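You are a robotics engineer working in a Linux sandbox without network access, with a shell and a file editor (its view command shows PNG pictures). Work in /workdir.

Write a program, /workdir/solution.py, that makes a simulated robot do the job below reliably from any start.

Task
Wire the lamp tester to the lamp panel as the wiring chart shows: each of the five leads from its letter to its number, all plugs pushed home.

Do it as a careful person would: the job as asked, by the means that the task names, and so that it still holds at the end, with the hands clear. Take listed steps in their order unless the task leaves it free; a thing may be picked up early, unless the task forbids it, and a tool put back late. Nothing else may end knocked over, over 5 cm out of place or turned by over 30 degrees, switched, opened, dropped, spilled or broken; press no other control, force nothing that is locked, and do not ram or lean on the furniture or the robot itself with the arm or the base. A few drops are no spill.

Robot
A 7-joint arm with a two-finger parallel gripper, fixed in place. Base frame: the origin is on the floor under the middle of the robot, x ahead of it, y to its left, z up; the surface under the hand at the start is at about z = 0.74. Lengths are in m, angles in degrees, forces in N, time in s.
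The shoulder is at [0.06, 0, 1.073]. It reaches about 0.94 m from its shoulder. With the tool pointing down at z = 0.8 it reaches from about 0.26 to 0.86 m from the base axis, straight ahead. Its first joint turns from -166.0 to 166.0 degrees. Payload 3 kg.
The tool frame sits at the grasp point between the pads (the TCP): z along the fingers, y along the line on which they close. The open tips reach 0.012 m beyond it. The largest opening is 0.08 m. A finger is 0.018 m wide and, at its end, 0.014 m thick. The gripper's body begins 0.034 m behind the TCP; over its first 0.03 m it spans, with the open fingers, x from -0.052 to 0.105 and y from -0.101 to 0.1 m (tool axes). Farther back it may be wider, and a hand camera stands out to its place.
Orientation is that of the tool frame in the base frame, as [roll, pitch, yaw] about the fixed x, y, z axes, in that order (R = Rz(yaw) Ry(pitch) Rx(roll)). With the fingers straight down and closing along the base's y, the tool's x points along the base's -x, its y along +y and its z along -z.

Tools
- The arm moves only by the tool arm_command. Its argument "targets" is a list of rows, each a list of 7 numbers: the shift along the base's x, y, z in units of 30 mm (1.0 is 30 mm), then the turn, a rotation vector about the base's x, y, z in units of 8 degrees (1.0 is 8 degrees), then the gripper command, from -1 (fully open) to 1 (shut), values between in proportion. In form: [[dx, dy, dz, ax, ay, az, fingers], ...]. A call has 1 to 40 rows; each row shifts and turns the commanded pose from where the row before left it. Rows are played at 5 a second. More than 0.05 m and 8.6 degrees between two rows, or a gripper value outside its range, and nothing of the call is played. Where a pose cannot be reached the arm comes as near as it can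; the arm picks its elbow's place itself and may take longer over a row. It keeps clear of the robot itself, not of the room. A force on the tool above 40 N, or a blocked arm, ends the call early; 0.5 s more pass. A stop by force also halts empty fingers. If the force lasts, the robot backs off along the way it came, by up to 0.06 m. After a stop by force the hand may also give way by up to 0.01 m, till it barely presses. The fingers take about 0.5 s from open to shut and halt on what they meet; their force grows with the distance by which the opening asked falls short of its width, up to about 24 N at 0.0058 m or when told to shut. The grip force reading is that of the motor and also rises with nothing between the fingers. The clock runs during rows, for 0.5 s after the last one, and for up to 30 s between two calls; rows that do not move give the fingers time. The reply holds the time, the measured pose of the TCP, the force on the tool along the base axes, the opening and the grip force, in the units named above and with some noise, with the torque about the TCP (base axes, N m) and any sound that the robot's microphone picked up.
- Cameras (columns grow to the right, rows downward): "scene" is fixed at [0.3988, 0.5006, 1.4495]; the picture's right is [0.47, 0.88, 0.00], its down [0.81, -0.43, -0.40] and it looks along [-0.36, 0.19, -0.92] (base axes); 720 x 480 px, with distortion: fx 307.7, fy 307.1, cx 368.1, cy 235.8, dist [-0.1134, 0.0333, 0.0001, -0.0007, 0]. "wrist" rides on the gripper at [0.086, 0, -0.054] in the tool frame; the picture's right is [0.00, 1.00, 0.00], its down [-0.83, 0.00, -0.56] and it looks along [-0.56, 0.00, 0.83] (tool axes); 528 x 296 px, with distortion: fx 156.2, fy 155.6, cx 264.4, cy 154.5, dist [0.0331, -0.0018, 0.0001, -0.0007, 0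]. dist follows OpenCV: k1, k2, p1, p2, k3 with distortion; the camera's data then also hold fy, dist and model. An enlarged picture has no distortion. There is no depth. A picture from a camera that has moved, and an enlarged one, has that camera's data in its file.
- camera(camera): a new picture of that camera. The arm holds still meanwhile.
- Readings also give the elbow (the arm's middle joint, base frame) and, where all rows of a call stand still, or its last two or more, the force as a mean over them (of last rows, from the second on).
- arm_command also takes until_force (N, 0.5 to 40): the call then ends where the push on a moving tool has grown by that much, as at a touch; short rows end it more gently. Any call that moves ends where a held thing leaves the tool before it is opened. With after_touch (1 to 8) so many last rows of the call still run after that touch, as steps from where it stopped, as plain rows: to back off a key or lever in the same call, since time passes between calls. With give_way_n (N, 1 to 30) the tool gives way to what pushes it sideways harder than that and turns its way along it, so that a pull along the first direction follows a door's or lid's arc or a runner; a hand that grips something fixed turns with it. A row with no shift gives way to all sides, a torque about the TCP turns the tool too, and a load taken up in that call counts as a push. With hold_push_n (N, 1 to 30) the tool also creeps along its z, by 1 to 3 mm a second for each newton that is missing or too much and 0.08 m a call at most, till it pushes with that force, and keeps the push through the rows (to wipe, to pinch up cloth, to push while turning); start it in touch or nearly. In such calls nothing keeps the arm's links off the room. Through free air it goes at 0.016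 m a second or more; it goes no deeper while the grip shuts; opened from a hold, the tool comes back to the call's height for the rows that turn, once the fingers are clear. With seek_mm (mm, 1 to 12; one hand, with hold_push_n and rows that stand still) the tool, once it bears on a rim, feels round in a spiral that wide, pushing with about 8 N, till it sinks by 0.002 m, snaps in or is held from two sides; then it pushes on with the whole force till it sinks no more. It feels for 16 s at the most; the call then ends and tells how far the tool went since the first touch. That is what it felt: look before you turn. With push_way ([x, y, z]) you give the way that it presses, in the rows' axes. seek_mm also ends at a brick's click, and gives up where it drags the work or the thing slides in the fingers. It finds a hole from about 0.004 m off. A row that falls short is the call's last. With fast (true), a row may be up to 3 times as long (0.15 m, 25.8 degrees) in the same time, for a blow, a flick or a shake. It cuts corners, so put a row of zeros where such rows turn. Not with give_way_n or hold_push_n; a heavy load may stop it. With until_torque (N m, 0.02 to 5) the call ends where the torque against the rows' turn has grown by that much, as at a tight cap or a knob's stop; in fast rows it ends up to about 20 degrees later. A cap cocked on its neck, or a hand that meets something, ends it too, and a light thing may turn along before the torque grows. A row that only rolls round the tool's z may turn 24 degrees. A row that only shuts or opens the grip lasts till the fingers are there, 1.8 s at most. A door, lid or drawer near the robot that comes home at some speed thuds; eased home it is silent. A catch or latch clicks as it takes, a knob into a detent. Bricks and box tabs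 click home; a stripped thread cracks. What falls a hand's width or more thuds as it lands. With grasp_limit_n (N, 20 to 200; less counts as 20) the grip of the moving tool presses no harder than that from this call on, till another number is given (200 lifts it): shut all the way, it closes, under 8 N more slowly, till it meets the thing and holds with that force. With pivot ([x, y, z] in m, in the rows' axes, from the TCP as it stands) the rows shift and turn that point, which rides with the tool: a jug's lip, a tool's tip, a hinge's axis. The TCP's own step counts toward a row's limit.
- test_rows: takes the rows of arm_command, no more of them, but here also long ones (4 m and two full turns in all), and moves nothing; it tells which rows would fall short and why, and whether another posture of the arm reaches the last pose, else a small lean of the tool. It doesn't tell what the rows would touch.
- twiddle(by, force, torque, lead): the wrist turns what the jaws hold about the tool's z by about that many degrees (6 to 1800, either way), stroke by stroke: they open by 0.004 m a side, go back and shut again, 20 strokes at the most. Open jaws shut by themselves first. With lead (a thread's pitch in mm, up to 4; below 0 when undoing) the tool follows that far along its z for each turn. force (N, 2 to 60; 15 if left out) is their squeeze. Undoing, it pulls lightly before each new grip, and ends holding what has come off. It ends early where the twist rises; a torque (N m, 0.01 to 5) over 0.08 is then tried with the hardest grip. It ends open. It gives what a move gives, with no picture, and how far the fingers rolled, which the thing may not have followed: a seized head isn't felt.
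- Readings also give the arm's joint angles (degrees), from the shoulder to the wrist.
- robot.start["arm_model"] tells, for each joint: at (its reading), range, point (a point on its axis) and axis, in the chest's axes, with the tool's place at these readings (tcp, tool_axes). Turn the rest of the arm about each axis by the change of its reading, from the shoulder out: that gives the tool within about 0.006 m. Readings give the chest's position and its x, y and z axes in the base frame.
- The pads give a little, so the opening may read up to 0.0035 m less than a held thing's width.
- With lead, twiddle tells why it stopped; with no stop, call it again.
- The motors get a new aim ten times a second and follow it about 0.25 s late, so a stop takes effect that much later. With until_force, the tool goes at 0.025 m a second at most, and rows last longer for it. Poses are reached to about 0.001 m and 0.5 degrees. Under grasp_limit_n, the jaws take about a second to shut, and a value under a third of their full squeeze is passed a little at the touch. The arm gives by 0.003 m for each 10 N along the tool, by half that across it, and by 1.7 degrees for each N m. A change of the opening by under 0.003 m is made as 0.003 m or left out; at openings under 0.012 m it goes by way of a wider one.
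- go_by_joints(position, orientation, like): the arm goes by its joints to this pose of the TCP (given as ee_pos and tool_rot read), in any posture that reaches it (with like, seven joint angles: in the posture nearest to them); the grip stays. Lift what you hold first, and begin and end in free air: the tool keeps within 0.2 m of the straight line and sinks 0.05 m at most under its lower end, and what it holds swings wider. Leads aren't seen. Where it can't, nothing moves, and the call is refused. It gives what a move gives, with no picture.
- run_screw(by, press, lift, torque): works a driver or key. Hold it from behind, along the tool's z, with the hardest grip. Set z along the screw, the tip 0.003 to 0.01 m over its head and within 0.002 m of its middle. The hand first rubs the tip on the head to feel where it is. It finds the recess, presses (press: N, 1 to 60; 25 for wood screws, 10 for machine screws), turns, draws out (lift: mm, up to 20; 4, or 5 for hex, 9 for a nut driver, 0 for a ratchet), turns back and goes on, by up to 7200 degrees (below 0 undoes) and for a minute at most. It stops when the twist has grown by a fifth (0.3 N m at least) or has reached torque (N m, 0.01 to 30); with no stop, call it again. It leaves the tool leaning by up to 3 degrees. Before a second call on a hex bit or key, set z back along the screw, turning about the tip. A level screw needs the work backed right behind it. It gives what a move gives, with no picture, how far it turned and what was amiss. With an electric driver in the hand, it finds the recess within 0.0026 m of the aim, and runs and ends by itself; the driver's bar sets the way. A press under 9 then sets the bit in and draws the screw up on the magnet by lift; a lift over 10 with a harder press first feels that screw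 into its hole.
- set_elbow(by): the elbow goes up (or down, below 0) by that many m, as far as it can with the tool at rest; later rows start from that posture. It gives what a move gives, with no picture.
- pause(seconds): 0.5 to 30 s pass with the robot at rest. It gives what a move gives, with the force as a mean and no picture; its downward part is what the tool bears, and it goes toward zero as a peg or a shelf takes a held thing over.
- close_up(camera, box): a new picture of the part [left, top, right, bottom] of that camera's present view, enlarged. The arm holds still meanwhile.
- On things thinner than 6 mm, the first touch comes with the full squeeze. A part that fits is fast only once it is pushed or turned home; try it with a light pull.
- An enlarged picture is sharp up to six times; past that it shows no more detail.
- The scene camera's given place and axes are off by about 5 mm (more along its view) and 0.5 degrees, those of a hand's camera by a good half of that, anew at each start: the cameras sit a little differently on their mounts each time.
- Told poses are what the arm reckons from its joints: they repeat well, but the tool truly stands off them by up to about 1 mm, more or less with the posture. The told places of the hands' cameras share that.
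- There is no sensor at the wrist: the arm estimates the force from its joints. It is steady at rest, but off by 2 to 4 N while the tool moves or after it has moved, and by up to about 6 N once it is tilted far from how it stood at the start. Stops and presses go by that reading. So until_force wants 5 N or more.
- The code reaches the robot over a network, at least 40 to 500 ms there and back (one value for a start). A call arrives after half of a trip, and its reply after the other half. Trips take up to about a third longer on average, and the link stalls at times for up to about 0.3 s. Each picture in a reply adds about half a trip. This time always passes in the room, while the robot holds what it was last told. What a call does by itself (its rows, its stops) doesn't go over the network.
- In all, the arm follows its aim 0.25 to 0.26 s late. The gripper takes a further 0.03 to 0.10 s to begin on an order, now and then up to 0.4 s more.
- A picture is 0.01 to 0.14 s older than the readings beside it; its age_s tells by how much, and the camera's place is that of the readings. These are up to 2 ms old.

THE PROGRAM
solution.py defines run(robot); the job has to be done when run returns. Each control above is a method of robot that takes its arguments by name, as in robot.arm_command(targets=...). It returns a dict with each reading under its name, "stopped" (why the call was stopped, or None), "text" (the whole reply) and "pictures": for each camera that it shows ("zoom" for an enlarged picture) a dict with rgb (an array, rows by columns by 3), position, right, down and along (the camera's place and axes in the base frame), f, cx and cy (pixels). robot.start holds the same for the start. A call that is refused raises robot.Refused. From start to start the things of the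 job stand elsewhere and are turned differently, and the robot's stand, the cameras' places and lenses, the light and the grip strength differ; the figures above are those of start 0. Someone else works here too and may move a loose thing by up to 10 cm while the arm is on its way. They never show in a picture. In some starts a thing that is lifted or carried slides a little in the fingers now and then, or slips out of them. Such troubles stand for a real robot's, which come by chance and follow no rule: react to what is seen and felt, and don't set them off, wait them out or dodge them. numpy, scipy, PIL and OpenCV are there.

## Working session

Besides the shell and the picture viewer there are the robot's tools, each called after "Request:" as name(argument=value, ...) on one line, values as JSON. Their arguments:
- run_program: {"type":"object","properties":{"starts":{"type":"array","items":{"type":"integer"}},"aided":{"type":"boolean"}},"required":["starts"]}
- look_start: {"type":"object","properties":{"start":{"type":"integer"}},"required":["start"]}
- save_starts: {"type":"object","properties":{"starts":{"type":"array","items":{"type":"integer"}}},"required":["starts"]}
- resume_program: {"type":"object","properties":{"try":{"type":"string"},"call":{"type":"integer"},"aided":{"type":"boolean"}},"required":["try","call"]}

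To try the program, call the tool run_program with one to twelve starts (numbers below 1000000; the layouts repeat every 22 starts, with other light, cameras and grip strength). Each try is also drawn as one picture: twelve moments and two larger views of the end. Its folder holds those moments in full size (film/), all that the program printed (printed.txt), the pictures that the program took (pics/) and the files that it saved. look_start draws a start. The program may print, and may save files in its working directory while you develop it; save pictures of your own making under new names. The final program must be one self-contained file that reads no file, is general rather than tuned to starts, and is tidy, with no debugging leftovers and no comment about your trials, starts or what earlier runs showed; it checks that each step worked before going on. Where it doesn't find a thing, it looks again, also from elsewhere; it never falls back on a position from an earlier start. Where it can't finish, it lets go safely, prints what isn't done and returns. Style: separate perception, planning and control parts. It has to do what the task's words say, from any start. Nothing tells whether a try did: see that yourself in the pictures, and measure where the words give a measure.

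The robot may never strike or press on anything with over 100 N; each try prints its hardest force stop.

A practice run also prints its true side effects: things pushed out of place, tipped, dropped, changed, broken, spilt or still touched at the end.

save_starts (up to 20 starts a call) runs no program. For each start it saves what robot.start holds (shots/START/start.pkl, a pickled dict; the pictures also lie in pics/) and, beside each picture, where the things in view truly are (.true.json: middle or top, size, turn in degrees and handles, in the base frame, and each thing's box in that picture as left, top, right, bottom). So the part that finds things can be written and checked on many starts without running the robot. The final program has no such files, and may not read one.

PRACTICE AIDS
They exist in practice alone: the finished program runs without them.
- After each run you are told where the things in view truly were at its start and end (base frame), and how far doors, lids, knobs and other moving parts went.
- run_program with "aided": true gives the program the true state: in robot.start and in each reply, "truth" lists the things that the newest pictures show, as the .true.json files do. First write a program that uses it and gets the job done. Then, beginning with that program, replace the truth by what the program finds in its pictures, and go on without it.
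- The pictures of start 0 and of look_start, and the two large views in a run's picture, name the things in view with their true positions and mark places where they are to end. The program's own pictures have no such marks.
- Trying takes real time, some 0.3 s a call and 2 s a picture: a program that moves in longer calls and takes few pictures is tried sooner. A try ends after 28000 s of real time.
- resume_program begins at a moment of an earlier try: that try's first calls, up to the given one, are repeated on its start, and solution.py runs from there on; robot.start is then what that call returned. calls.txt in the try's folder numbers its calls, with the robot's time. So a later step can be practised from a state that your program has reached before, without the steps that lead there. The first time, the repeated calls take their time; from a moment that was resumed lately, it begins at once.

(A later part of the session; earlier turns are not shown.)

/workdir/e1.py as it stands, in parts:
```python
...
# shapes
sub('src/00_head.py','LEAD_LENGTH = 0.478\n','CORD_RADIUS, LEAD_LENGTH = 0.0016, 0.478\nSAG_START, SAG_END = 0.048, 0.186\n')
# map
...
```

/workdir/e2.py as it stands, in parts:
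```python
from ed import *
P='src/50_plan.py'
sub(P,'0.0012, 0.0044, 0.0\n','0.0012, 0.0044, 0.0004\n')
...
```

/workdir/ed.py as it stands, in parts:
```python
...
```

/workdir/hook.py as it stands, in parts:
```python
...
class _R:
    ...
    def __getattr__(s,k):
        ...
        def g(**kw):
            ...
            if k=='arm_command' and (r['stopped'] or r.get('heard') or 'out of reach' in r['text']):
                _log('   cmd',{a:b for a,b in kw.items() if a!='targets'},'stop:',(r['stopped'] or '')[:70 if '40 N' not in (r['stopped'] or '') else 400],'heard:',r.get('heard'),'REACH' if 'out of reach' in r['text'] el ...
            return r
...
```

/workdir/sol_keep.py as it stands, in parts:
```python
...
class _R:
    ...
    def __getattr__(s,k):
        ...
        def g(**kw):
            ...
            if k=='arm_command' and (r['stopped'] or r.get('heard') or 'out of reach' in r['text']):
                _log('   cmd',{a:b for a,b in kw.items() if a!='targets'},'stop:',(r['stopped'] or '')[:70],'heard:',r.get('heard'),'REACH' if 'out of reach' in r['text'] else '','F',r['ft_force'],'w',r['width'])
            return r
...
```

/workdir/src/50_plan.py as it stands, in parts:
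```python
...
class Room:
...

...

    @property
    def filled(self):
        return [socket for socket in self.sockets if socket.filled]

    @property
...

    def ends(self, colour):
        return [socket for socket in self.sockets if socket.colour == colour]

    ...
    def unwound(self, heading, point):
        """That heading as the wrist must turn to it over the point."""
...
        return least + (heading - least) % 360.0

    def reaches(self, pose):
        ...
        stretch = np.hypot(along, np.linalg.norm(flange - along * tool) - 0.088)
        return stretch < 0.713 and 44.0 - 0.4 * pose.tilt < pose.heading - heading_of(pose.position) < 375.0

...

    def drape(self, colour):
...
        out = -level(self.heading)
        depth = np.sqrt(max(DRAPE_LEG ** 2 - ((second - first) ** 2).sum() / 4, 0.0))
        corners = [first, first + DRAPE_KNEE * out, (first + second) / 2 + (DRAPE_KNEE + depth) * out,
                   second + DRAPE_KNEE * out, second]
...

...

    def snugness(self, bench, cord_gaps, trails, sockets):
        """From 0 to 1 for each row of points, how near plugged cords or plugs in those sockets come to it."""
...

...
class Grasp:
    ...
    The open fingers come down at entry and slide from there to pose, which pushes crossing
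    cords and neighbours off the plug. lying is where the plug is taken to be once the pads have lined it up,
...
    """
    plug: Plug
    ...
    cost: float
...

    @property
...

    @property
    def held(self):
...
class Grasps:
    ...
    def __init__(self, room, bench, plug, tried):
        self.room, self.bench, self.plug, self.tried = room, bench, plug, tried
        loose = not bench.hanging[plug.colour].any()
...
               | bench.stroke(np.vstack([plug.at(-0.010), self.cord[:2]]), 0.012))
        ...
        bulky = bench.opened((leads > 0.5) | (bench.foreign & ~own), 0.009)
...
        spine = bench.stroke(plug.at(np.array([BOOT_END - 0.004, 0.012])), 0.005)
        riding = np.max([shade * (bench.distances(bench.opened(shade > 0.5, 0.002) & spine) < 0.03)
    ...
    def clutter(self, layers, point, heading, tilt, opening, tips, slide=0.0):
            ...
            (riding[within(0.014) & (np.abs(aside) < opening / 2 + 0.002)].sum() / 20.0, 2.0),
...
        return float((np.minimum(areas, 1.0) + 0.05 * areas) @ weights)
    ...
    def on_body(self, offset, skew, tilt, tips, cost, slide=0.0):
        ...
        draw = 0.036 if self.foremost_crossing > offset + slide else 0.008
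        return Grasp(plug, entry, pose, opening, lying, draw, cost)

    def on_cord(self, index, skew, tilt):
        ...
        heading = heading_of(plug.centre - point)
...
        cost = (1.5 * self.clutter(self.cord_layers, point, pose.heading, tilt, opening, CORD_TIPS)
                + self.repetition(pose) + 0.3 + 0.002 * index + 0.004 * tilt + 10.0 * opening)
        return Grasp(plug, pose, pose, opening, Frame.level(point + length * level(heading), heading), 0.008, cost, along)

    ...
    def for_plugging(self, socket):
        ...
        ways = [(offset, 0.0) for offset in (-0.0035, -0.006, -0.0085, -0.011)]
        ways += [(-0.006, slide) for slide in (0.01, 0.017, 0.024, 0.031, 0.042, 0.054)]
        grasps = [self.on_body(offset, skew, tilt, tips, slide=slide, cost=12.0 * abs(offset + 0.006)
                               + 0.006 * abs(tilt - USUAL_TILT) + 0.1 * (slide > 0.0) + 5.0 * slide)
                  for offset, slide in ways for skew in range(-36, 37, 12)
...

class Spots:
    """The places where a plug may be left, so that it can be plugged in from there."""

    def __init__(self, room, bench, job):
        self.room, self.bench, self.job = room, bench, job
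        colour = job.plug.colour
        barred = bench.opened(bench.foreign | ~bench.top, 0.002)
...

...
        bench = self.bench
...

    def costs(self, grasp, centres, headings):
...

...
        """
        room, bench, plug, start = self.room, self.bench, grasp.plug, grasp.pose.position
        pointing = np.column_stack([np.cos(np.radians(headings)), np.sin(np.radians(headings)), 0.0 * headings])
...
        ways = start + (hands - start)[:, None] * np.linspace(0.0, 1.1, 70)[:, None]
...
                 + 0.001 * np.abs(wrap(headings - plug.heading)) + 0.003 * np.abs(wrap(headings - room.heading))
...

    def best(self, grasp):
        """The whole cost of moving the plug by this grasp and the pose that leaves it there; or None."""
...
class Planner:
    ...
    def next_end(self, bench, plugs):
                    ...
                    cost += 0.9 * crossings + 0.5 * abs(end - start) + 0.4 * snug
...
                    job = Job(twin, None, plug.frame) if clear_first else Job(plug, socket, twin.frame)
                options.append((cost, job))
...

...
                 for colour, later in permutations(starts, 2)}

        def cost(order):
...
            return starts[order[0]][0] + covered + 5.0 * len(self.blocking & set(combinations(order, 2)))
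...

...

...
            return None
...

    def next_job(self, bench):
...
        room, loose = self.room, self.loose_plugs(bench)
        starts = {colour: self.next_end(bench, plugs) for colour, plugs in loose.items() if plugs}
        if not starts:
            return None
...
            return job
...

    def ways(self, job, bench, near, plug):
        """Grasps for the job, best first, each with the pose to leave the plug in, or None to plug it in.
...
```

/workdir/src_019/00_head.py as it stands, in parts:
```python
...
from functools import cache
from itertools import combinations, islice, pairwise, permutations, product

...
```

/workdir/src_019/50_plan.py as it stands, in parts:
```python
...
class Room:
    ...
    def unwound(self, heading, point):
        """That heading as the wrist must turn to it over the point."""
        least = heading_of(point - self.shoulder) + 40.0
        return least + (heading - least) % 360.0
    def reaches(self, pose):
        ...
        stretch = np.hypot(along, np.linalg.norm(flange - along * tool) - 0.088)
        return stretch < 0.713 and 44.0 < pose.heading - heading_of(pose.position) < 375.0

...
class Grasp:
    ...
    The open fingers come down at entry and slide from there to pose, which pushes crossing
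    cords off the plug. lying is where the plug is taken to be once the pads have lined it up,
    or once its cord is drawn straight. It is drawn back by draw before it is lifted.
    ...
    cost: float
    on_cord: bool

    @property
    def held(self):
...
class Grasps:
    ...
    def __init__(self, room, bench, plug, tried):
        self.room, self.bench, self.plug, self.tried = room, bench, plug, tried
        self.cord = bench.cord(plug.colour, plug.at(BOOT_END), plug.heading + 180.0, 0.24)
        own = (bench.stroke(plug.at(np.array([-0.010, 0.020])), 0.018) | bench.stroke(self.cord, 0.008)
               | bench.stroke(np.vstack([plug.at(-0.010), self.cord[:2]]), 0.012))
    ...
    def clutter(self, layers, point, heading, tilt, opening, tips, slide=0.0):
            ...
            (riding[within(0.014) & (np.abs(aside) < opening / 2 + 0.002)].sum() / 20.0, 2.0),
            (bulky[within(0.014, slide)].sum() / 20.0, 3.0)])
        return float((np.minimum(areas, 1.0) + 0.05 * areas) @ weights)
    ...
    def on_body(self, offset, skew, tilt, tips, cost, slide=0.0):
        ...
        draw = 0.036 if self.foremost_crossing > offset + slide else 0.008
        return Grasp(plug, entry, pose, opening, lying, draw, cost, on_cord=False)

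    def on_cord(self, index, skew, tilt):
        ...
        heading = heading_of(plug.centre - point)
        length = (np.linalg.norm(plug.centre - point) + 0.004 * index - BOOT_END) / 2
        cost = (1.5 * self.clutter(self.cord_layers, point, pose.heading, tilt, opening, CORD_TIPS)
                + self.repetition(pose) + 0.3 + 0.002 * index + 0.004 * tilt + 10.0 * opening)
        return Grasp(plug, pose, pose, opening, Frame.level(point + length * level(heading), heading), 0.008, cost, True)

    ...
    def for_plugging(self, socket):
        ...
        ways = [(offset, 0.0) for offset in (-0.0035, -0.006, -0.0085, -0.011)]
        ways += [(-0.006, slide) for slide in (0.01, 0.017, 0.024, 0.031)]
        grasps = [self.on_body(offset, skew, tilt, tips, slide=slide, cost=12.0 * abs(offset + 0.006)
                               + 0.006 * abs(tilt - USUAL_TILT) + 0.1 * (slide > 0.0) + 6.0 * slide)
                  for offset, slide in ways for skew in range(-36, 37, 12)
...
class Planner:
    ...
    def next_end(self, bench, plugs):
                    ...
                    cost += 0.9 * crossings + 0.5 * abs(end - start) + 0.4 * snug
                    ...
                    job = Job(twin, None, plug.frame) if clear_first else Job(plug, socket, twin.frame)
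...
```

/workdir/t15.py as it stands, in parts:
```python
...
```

```bash
cd /workdir; diff -rq src src_019; python3 - <<'E'
from ed import *
P='src/50_plan.py'
sub(P,'least = heading_of(point - self.shoulder) + 40.0','least = heading_of(point) + 20.0')
sub(P,'44.0 < pose.heading - heading_of(pose.position) < 375.0','44.0 - 0.4 * pose.tilt < pose.heading - heading_of(pose.position) < 375.0')
between(P,'    def drape(self, colour):','    def snugness(','''    def drape(self, colour):
        """Points along the V in which a lead comes to lie once both its plugs are in, from left to right."""
        first, second = sorted((socket.mouth.origin for socket in self.ends(colour)), key=self.right)
        out = -level(self.heading)
        depth = np.sqrt(max(DRAPE_LEG ** 2 - ((second - first) ** 2).sum() / 4, 0.0))
        corners = [first, first + DRAPE_KNEE * out, (first + second) / 2 + (DRAPE_KNEE + depth) * out,
                   second + DRAPE_KNEE * out, second]
        return np.vstack([np.linspace(a, b, 15) for a, b in pairwise(corners)])

    def cover(self, colours, points, margin):
        """From 0 to 1 for each point, how surely it lies within that margin of the V of one of those leads."""
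        gaps = np.ones(np.shape(points)[:-1])
        for drape in map(self.drape, colours):
            rim = np.interp(self.right(points), self.right(drape[14:46]), self.out(drape[14:46]), -1.0, -1.0)
            distances = np.linalg.norm(points[..., None, :2] - drape[:, :2], axis=-1).min(-1)
            gaps = np.minimum(gaps, np.where(self.out(points) < rim, -distances, distances))
        return ramp(-gaps, -margin - 0.015, -margin + 0.015)

''')
sub(P,'''    def ends(self, colour):''','''    @property
    def wired(self):
        """The colours of the leads that have both plugs in."""
        return [colour for colour in COLOURS if all(socket.filled for socket in self.ends(colour))]

    def ends(self, colour):''')
# grasps
sub(P,'''    or once its cord is drawn straight. It is drawn back by draw before it is lifted.
''','''    or once its cord is drawn straight. It is drawn back by draw before it is lifted. along is
    how far along the cord the fingers are from the plug, or 0 where they take the plug itself.
''')
sub(P,'''    on_cord: bool

''','''    along: float = 0.0

    @property
    def on_cord(self):
        return self.along > 0.0

''')
sub(P,'''        self.cord = bench.cord(plug.colour, plug.at(BOOT_END), plug.heading + 180.0, 0.24)
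        own = (bench.stroke(plug.at(np.array([-0.010, 0.020])), 0.018) | bench.stroke(self.cord, 0.008)''','''        loose = not bench.hanging[plug.colour].any()
        self.cord = bench.cord(plug.colour, plug.at(BOOT_END), plug.heading + 180.0, 0.36 if loose else 0.24)
        own = (bench.stroke(plug.at(np.array([-0.010, 0.020])), 0.018) | bench.stroke(self.cord[:60], 0.008)''')
sub(P,'''        loose = not bench.hanging[plug.colour].any()
        harmful''','''        harmful''')
sub(P,'''        spine =''','''        bulky |= (bench.grey > 0.5) & (bench.distances(bulky) < 0.012) & ~own & bench.top
        spine =''')
sub(P,'''            (bulky[within(0.014, slide)].sum() / 20.0, 3.0)])''','''            (bulky[within(0.014)].sum() / 20.0, 3.0),
            (bulky[within(0.014, slide)].sum() / 200.0, 0.2 * (slide > 0.0))])''')
sub(P,'for slide in (0.01, 0.017, 0.024, 0.031)]','for slide in (0.01, 0.017, 0.024, 0.031, 0.042, 0.054)]')
sub(P,'0.1 * (slide > 0.0) + 6.0 * slide)','0.1 * (slide > 0.0) + 5.0 * slide)')
sub(P,'''lying, draw, cost, on_cord=False)''','''lying, draw, cost)''')
sub(P,'''        length = (np.linalg.norm(plug.centre - point) + 0.004 * index - BOOT_END) / 2
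''','''        along = 0.004 * index - BOOT_END
        length = max((np.linalg.norm(plug.centre - point) + along) / 2, along - 0.03)
''')
sub(P,'heading), 0.008, cost, True)','heading), 0.008, cost, along)')
sub(P,'''    cords off the plug. lying''','''    cords and neighbours off the plug. lying''')
between(P,'class Spots:','    def best(self, grasp):','''class Spots:
    """The places where a plug may be left, so that it can be plugged in from there."""

    def __init__(self, room, bench, job):
        self.room, self.bench, self.job = room, bench, job
        colour = job.plug.colour
        barred = bench.opened(bench.foreign | ~bench.top, 0.002)
        others = np.max([lead for other, lead in bench.leads.items() if other != colour], axis=0)
        self.space = bench.distances(barred | bench.opened((others > 0.5) | ~bench.seen, 0.002))
        self.safety, self.crowded = bench.distances(barred), bench.distances(bench.foreign) < 0.03
        self.cord_gaps = bench.cord_gaps(colour)
        coming = room.wired if job.socket else [other for other in COLOURS if other != colour]
        self.cover = room.cover(coming, bench.points, 0.04)
        centres = np.array([room.spot(right, out, PLUG_RADIUS) for right in np.arange(-0.21, 0.225, 0.01)
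                            for out in np.arange(0.06, 0.295, 0.01)])
        self.centres = centres[bench.read(self.safety, centres) > 0.025]

    def badness(self, centres, pointing):
        """How badly plugs would lie there: close to other things, or where plugged cords come to lie."""
        bench = self.bench
        gaps = np.min([bench.read(self.space, centres + ahead * pointing) for ahead in (-0.025, -0.008, 0.008)], 0)
        trails = centres[:, None] + TRAIL[:, None] * pointing[:, None]
        snug = np.maximum(self.room.snugness(bench, self.cord_gaps, trails, self.room.filled),
                          bench.read(self.cover, centres))
        return 40.0 * np.maximum(0.028 - gaps, 0.0) + (0.5 if self.job.socket else 1.5) * snug

    def costs(self, grasp, centres, headings):
        """A good spot is clear and near, and the hand crosses no plugged cord on the way.

        The less sure a grasp is to hold just one lead, the shorter the way has to be.
        """
        room, bench, plug, start = self.room, self.bench, grasp.plug, grasp.pose.position
        pointing = np.column_stack([np.cos(np.radians(headings)), np.sin(np.radians(headings)), 0.0 * headings])
        hands = centres + grasp.lying.local(start)[0] * pointing
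        ways = start + (hands - start)[:, None] * np.linspace(0.0, 1.1, 70)[:, None]
        travel = np.linalg.norm(hands - start, axis=1)
        costs = (self.badness(centres, pointing) + 1.5 * np.linalg.norm(centres - plug.centre, axis=1)
                 + 0.001 * np.abs(wrap(headings - plug.heading)) + 0.003 * np.abs(wrap(headings - room.heading))
                 + 1.2 * bench.read(self.cord_gaps < 0.003, ways).max(1) + 100.0 * bench.read(self.crowded, hands)
                 + 100.0 * ramp(grasp.cost, 1.5, 2.5) * np.maximum(travel - 0.08, 0.0))
        return costs if self.job.other_end is None else costs + self.other_end_costs(grasp, centres, hands, travel)

    def other_end_costs(self, grasp, centres, hands, travel):
        """A plugged end must not be pulled tight. A loose one is drawn along, and has to lie well too.

        A loose lead is best pulled by its bend: cord beyond the fingers would buckle.
        """
        room, other = self.room, self.job.other_end
        span = np.linalg.norm(other.origin - hands, axis=1)
        slack = LEAD_LENGTH - grasp.along - span
        costs = 0.3 * ((room.right(centres) - room.right(other.origin))
                       * (room.right(grasp.plug.centre) - room.right(other.origin)) < 0.0)
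        if any(socket.filled for socket in room.ends(grasp.plug.colour)):
            return costs + 2.0 * np.maximum(0.2 - slack, 0.0) + 100.0 * np.maximum(0.1 - slack, 0.0)
        pointing = (other.origin - hands) / span[:, None]
        twins = other.origin + pointing * np.minimum(slack - 0.012, 0.0)[:, None]
        drawn = slack < 0.0
        beside = np.maximum(0.04 - np.linalg.norm(twins - centres, axis=1), 0.0) * np.where(drawn, 10.0, 40.0)
        beyond = max(abs(LEAD_LENGTH / 2 - grasp.along) - 0.015, 0.0)
        return (costs + 25.0 * travel * beyond + beside + 0.7 * self.badness(twins, pointing)
                + 100.0 * (drawn & (self.bench.read(self.safety, twins) < 0.025)))

''')
between(P,'    def next_job(self, bench):','    def ways(','''    def order(self, loose, starts):
        """The order of the leads in which their cords come to lie over the fewest loose plugs."""
        cover = {(colour, later): self.room.cover([colour], np.array([plug.centre for plug in loose[later]]), 0.03).max()
                 for colour, later in permutations(starts, 2)}

        def cost(order):
            covered = sum(max(cover[colour, later] for colour in order[:n]) for n, later in enumerate(order) if n)
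            return starts[order[0]][0] + covered + 5.0 * len(self.blocking & set(combinations(order, 2)))
        return min(permutations(starts), key=cost)

    def may_clear(self, plug):
        return plug.score > 0.65 and plug.count_in(self.attempts) < 2 and self.moved[plug.colour] < 3

    def clearing(self, bench, plugs, earlier):
        """The job of pulling a loose lead out of where the cords of those earlier leads lie or will lie; or None."""
        room, colour = self.room, plugs[0].colour
        cover = room.cover(earlier, np.array([plug.centre for plug in plugs]), 0.005 if self.moved[colour] else 0.03)
        snug = room.snugness(bench, bench.cord_gaps(colour), np.array([plug.at(TRAIL) for plug in plugs]), room.filled)
        covered = [plug for plug, share in zip(plugs, np.maximum(cover, snug)) if share > 0.5 and self.may_clear(plug)]
        if not covered or any(socket.filled for socket in room.ends(colour)):
            return None
        plug = min(covered, key=lambda plug: room.out(plug.centre))
        return Job(plug, None, next((twin.frame for twin in plugs if twin is not plug), None))

    def next_job(self, bench):
        """Finishes a lead that is begun. Else it first clears the leads that would get under plugged cords."""
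        room, loose = self.room, self.loose_plugs(bench)
        starts = {colour: self.next_end(bench, plugs) for colour, plugs in loose.items() if plugs}
        if not starts:
            return None
        order = self.order(loose, starts)
        job = starts[order[0]][1]
        if any(socket.filled for socket in room.ends(job.plug.colour)):
            return job
        clearings = (self.clearing(bench, loose[colour], [*room.wired, *order[:n]]) for n, colour in enumerate(order))
        return next(filter(None, clearings), job)

''')
sub(P,'''                    clear_first = snug > 0.5 and twin.count_in(self.attempts) < 2 and self.moved[plug.colour] < 3
''','''                    clear_first = snug > 0.5 and self.may_clear(twin)
''')
sub('hook.py',"(r['stopped'] or '')[:70]","(r['stopped'] or '')[:70 if '40 N' not in (r['stopped'] or '') else 400]")
E
sh mk.sh; cat > t21.py <<'E'
"""First planned moves on each recorded first survey; draws the predicted pull."""
from ev import *
import solution as S
ims=[]
for a in sys.argv[1:]:
    f,_,nn=a.partition(':')
    M=[m for m in load('runs/'+f) if m[4]==.001 and (not nn or m[0]==int(nn))]
    n,room,mk,_,cell=M[0]; S._S['room']=room; b=mk(); P=Planner(room); t=time.time()
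    loose=P.loose_plugs(b); starts={c:P.next_end(b,p) for c,p in loose.items() if p}; order=P.order(loose,starts)
    im=np.zeros((560,621,3),np.uint8); im[:391]=np.clip(b.rgb,0,255).astype(np.uint8)[:,:,::-1]
    print(a,order,f'{time.time()-t:.1f}s')
    for k,c in enumerate(order):
        j=P.clearing(b,loose[c],[*room.wired,*order[:k]])
        if j:
            t=time.time(); W=P.ways(j,b,None,None)
            if not W: print('  ',S._pl(j.plug),'NO WAY'); continue
            g,ps=W[0]; print('  ',S._pl(j.plug),f'along {g.along*1000:.0f} c{g.cost:.2f} tot {Spots(room,b,j).best(g)[0]:.2f}',S._sd(ps.frame.at(g.held.origin)),'hand',S._sd(ps.position),f'{time.time()-t:.1f}s')
            q=lambda p:tuple(int(x) for x in b.sheet.cells(p))
            cv2.arrowedLine(im,q(g.pose.position),q(ps.position),(255,255,255),1,tipLength=.05); cv2.arrowedLine(im,q(j.plug.centre),q(ps.frame.at(g.held.origin)),(255,0,255),1,tipLength=.05)
    cv2.putText(im,a,(3,550),0,.6,(255,0,255),1); ims.append(im)
while len(ims)%3: ims.append(ims[0]*0)
cv2.imwrite('v/a.png',np.vstack([np.hstack(ims[i:i+3]) for i in range(0,len(ims),3)]))
E
python3 t21.py 019_start14 019_start15 019_start18 019_start16 019_start9 018_start1
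```

```text
019_start14 ('red', 'yellow', 'blue', 'green', 'white') 6.8s
   green(-43,20)h-15s0.85 along 264 c0.56 tot 0.84 (-57,160) hand (-81,393) 7.2s
   white(121,18)h-24s0.91 along 256 c0.58 tot 1.12 (13,250) hand (-86,463) 8.0s
019_start15 ('red', 'yellow', 'blue', 'green', 'white') 6.2s
   green(-45,88)h5s0.88 along 224 c0.57 tot 0.70 (-47,170) hand (-52,390) 6.9s
   white(41,78)h16s0.91 along 272 c0.56 tot 1.01 (23,260) hand (-1,501) 6.3s
019_start18 ('blue', 'white', 'green', 'red', 'yellow') 6.9s
   red(103,53)h-8s0.93 along 256 c0.70 tot 1.13 (103,250) hand (103,487) 8.0s
   yellow(194,57)h8s0.92 along 224 c0.89 tot 1.65 (283,200) hand (400,388) 6.4s
019_start16 ('yellow', 'blue', 'green', 'red', 'white') 6.3s
   green(-44,110)h-2s0.89 along 256 c0.58 tot 1.04 (3,280) hand (65,504) 7.6s
   red(140,69)h14s0.93 along 32 c0.55 tot 2.87 (103,250) hand (97,281) 6.7s
   white(3,62)h-21s0.87 along 32 c0.44 tot 2.53 (-7,220) hand (-9,252) 5.2s
019_start9 ('blue', 'green', 'red', 'yellow', 'white') 6.0s
   red(87,132)h-16s0.92 along 160 c1.00 tot 2.98 (33,270) hand (-25,419) 5.6s
   white(51,48)h14s0.92 along 56 c0.45 tot 2.75 (13,250) hand (3,305) 7.1s
018_start1 ('blue', 'green', 'red', 'yellow', 'white') 6.4s
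   red(67,143)h-12s0.90 along 264 c0.98 tot 1.26 (33,270) hand (-27,498) 6.5s
   yellow(295,59)h-29s0.92 along 256 c0.58 tot 0.84 (263,180) hand (202,409) 6.4s
   white(106,23)h-23s0.92 along 216 c1.15 tot 1.63 (73,280) hand (46,492) 5.4s
```

View /workdir/v/a.png

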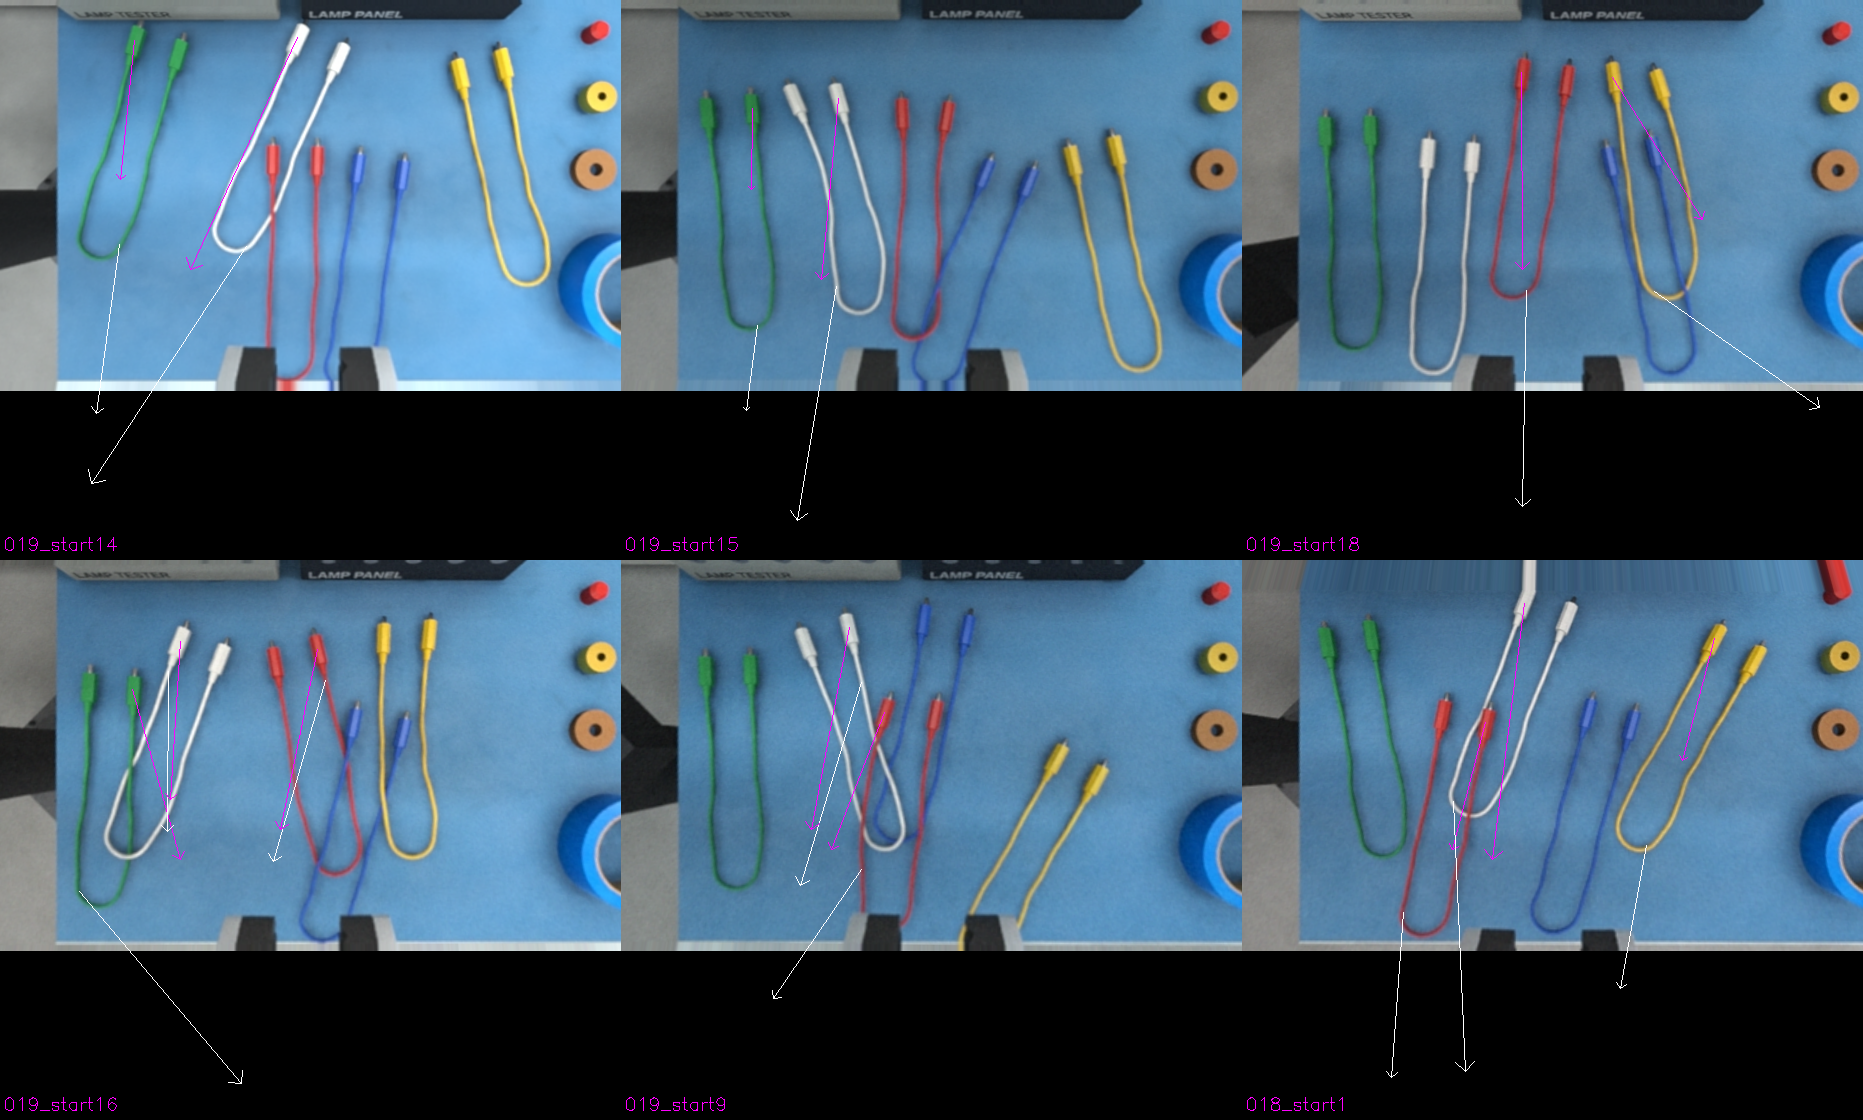

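```bash
cd /workdir; python3 - <<'E'
from ed import *
P='src/50_plan.py'
between(P,'    def drape(self, colour):','    def snugness(','''    def drape(self, colour):
        """The corners of the V in which a lead comes to lie once both its plugs are in."""
        first, second = [socket.mouth.origin for socket in self.ends(colour)]
        out = -level(self.heading)
        depth = np.sqrt(max(DRAPE_LEG ** 2 - ((second - first) ** 2).sum() / 4, 0.0))
        return np.array([first, first + DRAPE_KNEE * out, (first + second) / 2 + (DRAPE_KNEE + depth) * out,
                         second + DRAPE_KNEE * out, second])

    def drape_gaps(self, bench, colours):
        """How far each cell of a map lies outside the Vs of those leads."""
        inside = np.zeros(bench.sheet.shape, np.uint8)
        for colour in colours:
            cv2.fillPoly(inside, [np.round(bench.sheet.cells(self.drape(colour))).astype(np.int32)], 1)
        return bench.distances(inside > 0)

''')
sub(P,'self.cover = room.cover(coming, bench.points, 0.04)','self.cover = ramp(-room.drape_gaps(bench, coming), -0.055, -0.02)')
sub(P,'''    def order(self, loose, starts):''','''    def order(self, bench, loose, starts):''')
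sub(P,'''        cover = {(colour, later): self.room.cover([colour], np.array([plug.centre for plug in loose[later]]), 0.03).max()
''','''        shades = {colour: ramp(-self.room.drape_gaps(bench, [colour]), -0.04, -0.02) for colour in starts}
        cover = {(colour, later): bench.read(shades[colour], [plug.centre for plug in loose[later]]).max()
''')
sub(P,'self.order(loose, starts)','self.order(bench, loose, starts)')
sub(P,'''        cover = room.cover(earlier, np.array([plug.centre for plug in plugs]), 0.005 if self.moved[colour] else 0.03)
''','''        gaps = bench.read(room.drape_gaps(bench, earlier), [plug.centre for plug in plugs])
''')
sub(P,'''        covered = [plug for plug, share in zip(plugs, np.maximum(cover, snug)) if share > 0.5 and self.may_clear(plug)]
''','''        in_the_way = (gaps < (0.005 if self.moved[colour] else 0.03)) | (snug > 0.5)
        covered = [plug for plug in compress(plugs, in_the_way) if self.may_clear(plug)]
''')
sub('src/00_head.py','combinations, islice, pairwise,','combinations, compress, islice,')
sub(P,'''                 + 100.0 * ramp(grasp.cost''','''                 + 100.0 * np.maximum(room.right(hands) - max(room.right(start), BOX_LENGTH + 0.02), 0.0)
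                 + 100.0 * ramp(grasp.cost''')
sub('t21.py','P.order(loose,starts)','P.order(b,loose,starts)')
E
sh mk.sh; cat > t19.py <<'E'
from ev import *
import solution as S, cProfile, pstats
for a in sys.argv[1:]:
    f,n,c=a.split(':'); n=int(n)
    m,room,mk,_,cell=[m for m in load('runs/'+f) if m[4]==.001 and m[0]>=n][0]
    S._S['room']=room; b=mk(); P=Planner(room); pl=P.loose_plugs(b)[c]
    for p in pl:
        j=Job(p,None,next((q.frame for q in pl if q is not p),None))
        t=time.time(); wide=Grasps(room,b,p,[]); sp=Spots(room,b,j); print(a,S._pl(p),len(wide.cord))
        out=[]
        for g in wide.for_dragging():
            if 0.15<g.along<0.33:
                r=sp.best(g); out.append(f"{g.along*1000:.0f}:{g.cost:.1f}/{r[0] if r else -1:.1f}")
        print(' '.join(out),f'{time.time()-t:.1f}s')
E
python3 t19.py 019_start16:0:white 019_start16:0:red 019_start9:0:white | cut -c1-700
```

```text
019_start16:0:white white(43,78)h-21s0.91 91
152:0.5/2.2 152:0.5/2.2 160:0.5/2.1 160:0.5/2.1 168:0.5/2.1 168:0.5/2.1 176:0.5/2.0 176:0.5/2.0 184:0.6/1.8 184:0.6/1.8 192:1.1/2.0 192:0.7/1.6 200:2.3/4.9 200:0.9/1.4 208:2.4/5.1 208:2.4/5.1 216:5.9/8.5 216:4.5/7.2 224:5.5/8.3 224:5.5/8.1 232:4.4/7.1 232:4.2/6.9 240:1.3/-1.0 240:0.8/1.3 248:0.8/1.7 248:0.8/1.3 256:2.3/5.0 256:2.3/5.1 264:2.3/5.5 264:2.3/5.5 272:1.9/5.3 272:1.8/5.3 280:2.3/6.9 280:2.3/6.9 288:2.3/-1.0 288:2.3/-1.0 296:2.4/-1.0 296:2.4/-1.0 304:2.7/-1.0 304:2.6/-1.0 312:5.3/-1.0 312:6.4/-1.0 320:7.3/-1.0 320:7.5/-1.0 328:7.6/-1.0 328:7.6/-1.0 0.6s
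019_start16:0:white white(3,62)h-21s0.87 27
 0.1s
019_start16:0:red red(98,82)h11s0.93 91
152:0.8/2.5 152:0.8/2.5 160:0.9/2.5 160:0.8/2.5 168:1.0/2.5 168:0.9/2.5 176:2.4/5.6 176:1.6/4.3 184:2.6/5.8 184:2.6/5.8 192:2.6/5.8 192:2.6/5.8 200:7.5/10.3 200:7.6/10.3 208:7.6/10.3 208:7.6/10.3 216:7.5/10.2 216:7.3/10.0 224:2.9/5.5 224:2.2/4.8 232:1.5/2.6 232:1.5/2.2 240:2.6/5.2 240:1.9/4.6 248:3.1/5.8 248:3.5/6.1 256:3.0/6.1 256:3.0/6.1 264:2.5/5.8 264:3.0/6.3 272:2.7/6.5 272:2.7/6.6 280:2.7/-1.0 280:2.8/7.3 288:2.7/-1.0 288:2.6/-1.0 296:1.3/3.1 296:1.3/3.1 304:2.0/-1.0 304:1.4/3.3 312:2.6/-1.0 312:2.6/-1.0 320:3.1/-1.0 320:3.1/-1.0 328:7.5/-1.0 328:7.6/-1.0 0.9s
019_start16:0:red red(140,69)h14s0.93 59
152:2.4/5.2 152:2.5/5.2 160:2.5/5.2 160:2.6/5.3 168:1.3/3.1 168:2.0/4.7 176:1.2/2.9 176:1.2/2.9 184:2.6/5.3 184:2.5/5.2 192:2.7/5.4 192:2.7/5.4 200:2.6/5.3 200:2.6/5.2 208:3.0/5.6 208:2.4/5.1 216:2.9/5.5 216:2.9/5.5 224:3.4/6.1 224:3.2/5.9 232:1.9/4.6 232:2.7/5.3 240:1.6/2.9 240:1.6/3.1 248:2.1/4.7 248:2.7/5.4 0.4s
019_start9:0:white white(51,48)h14s0.92 91
152:2.8/5.5 152:2.9/5.6 160:4.7/7.4 160:5.9/8.6 168:3.7/6.4 168:4.7/7.4 176:3.0/5.7 176:3.0/5.7 184:6.5/9.2 184:6.3/9.0 192:7.6/10.3 192:7.5/10.2 200:5.5/8.1 200:5.5/8.2 208:3.1/5.7 208:3.1/5.8 216:3.9/6.5 216:3.9/6.5 224:7.2/9.9 224:6.7/9.3 232:7.3/9.9 232:5.5/8.1 240:3.1/5.7 240:2.7/5.3 248:2.4/5.0 248:2.7/5.3 256:2.8/5.4 256:2.8/5.4 264:5.9/8.6 264:7.6/10.2 272:8.0/10.7 272:8.0/10.7 280:7.9/11.4 280:8.0/11.5 288:7.8/-1.0 288:7.8/-1.0 296:6.3/-1.0 296:6.4/-1.0 304:2.7/-1.0 304:2.7/-1.0 312:2.4/-1.0 312:2.4/-1.0 320:2.4/-1.0 320:2.4/-1.0 328:2.3/-1.0 328:2.4/-1.0 0.7s
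019_start9:0:white white(7,62)h21s0.90 91
152:2.3/5.5 152:2.3/5.5 160:2.3/5.6 160:2.4/5.7 168:2.6/5.9 168:2.6/5.9 176:7.5/10.7 176:7.5/10.7 184:7.8/11.0 184:7.8/11.0 192:7.9/11.1 192:7.9/11.1 200:7.9/10.9 200:7.8/10.8 208:3.1/5.8 208:2.9/5.6 216:2.8/5.5 216:2.8/5.5 224:2.4/5.0 224:2.4/5.1 232:3.5/6.1 232:4.4/7.1 240:5.8/8.5 240:7.4/10.2 248:5.3/8.4 248:5.6/8.7 256:3.6/6.9 256:3.7/7.0 264:3.3/6.7 264:3.5/6.9 272:7.2/10.8 272:7.2/10.8 280:7.5/12.1 280:7.3/12.0 288:4.3/-1.0 288:4.3/-1.0 296:4.9/-1.0 296:5.0/-1.0 304:6.0/-1.0 304:4.4/-1.0 312:5.2/-1.0 312:5.2/-1.0 320:4.0/-1.0 320:4.1/-1.0 328:5.1/-1.0 328:6.1/-1.0 0.8s
```

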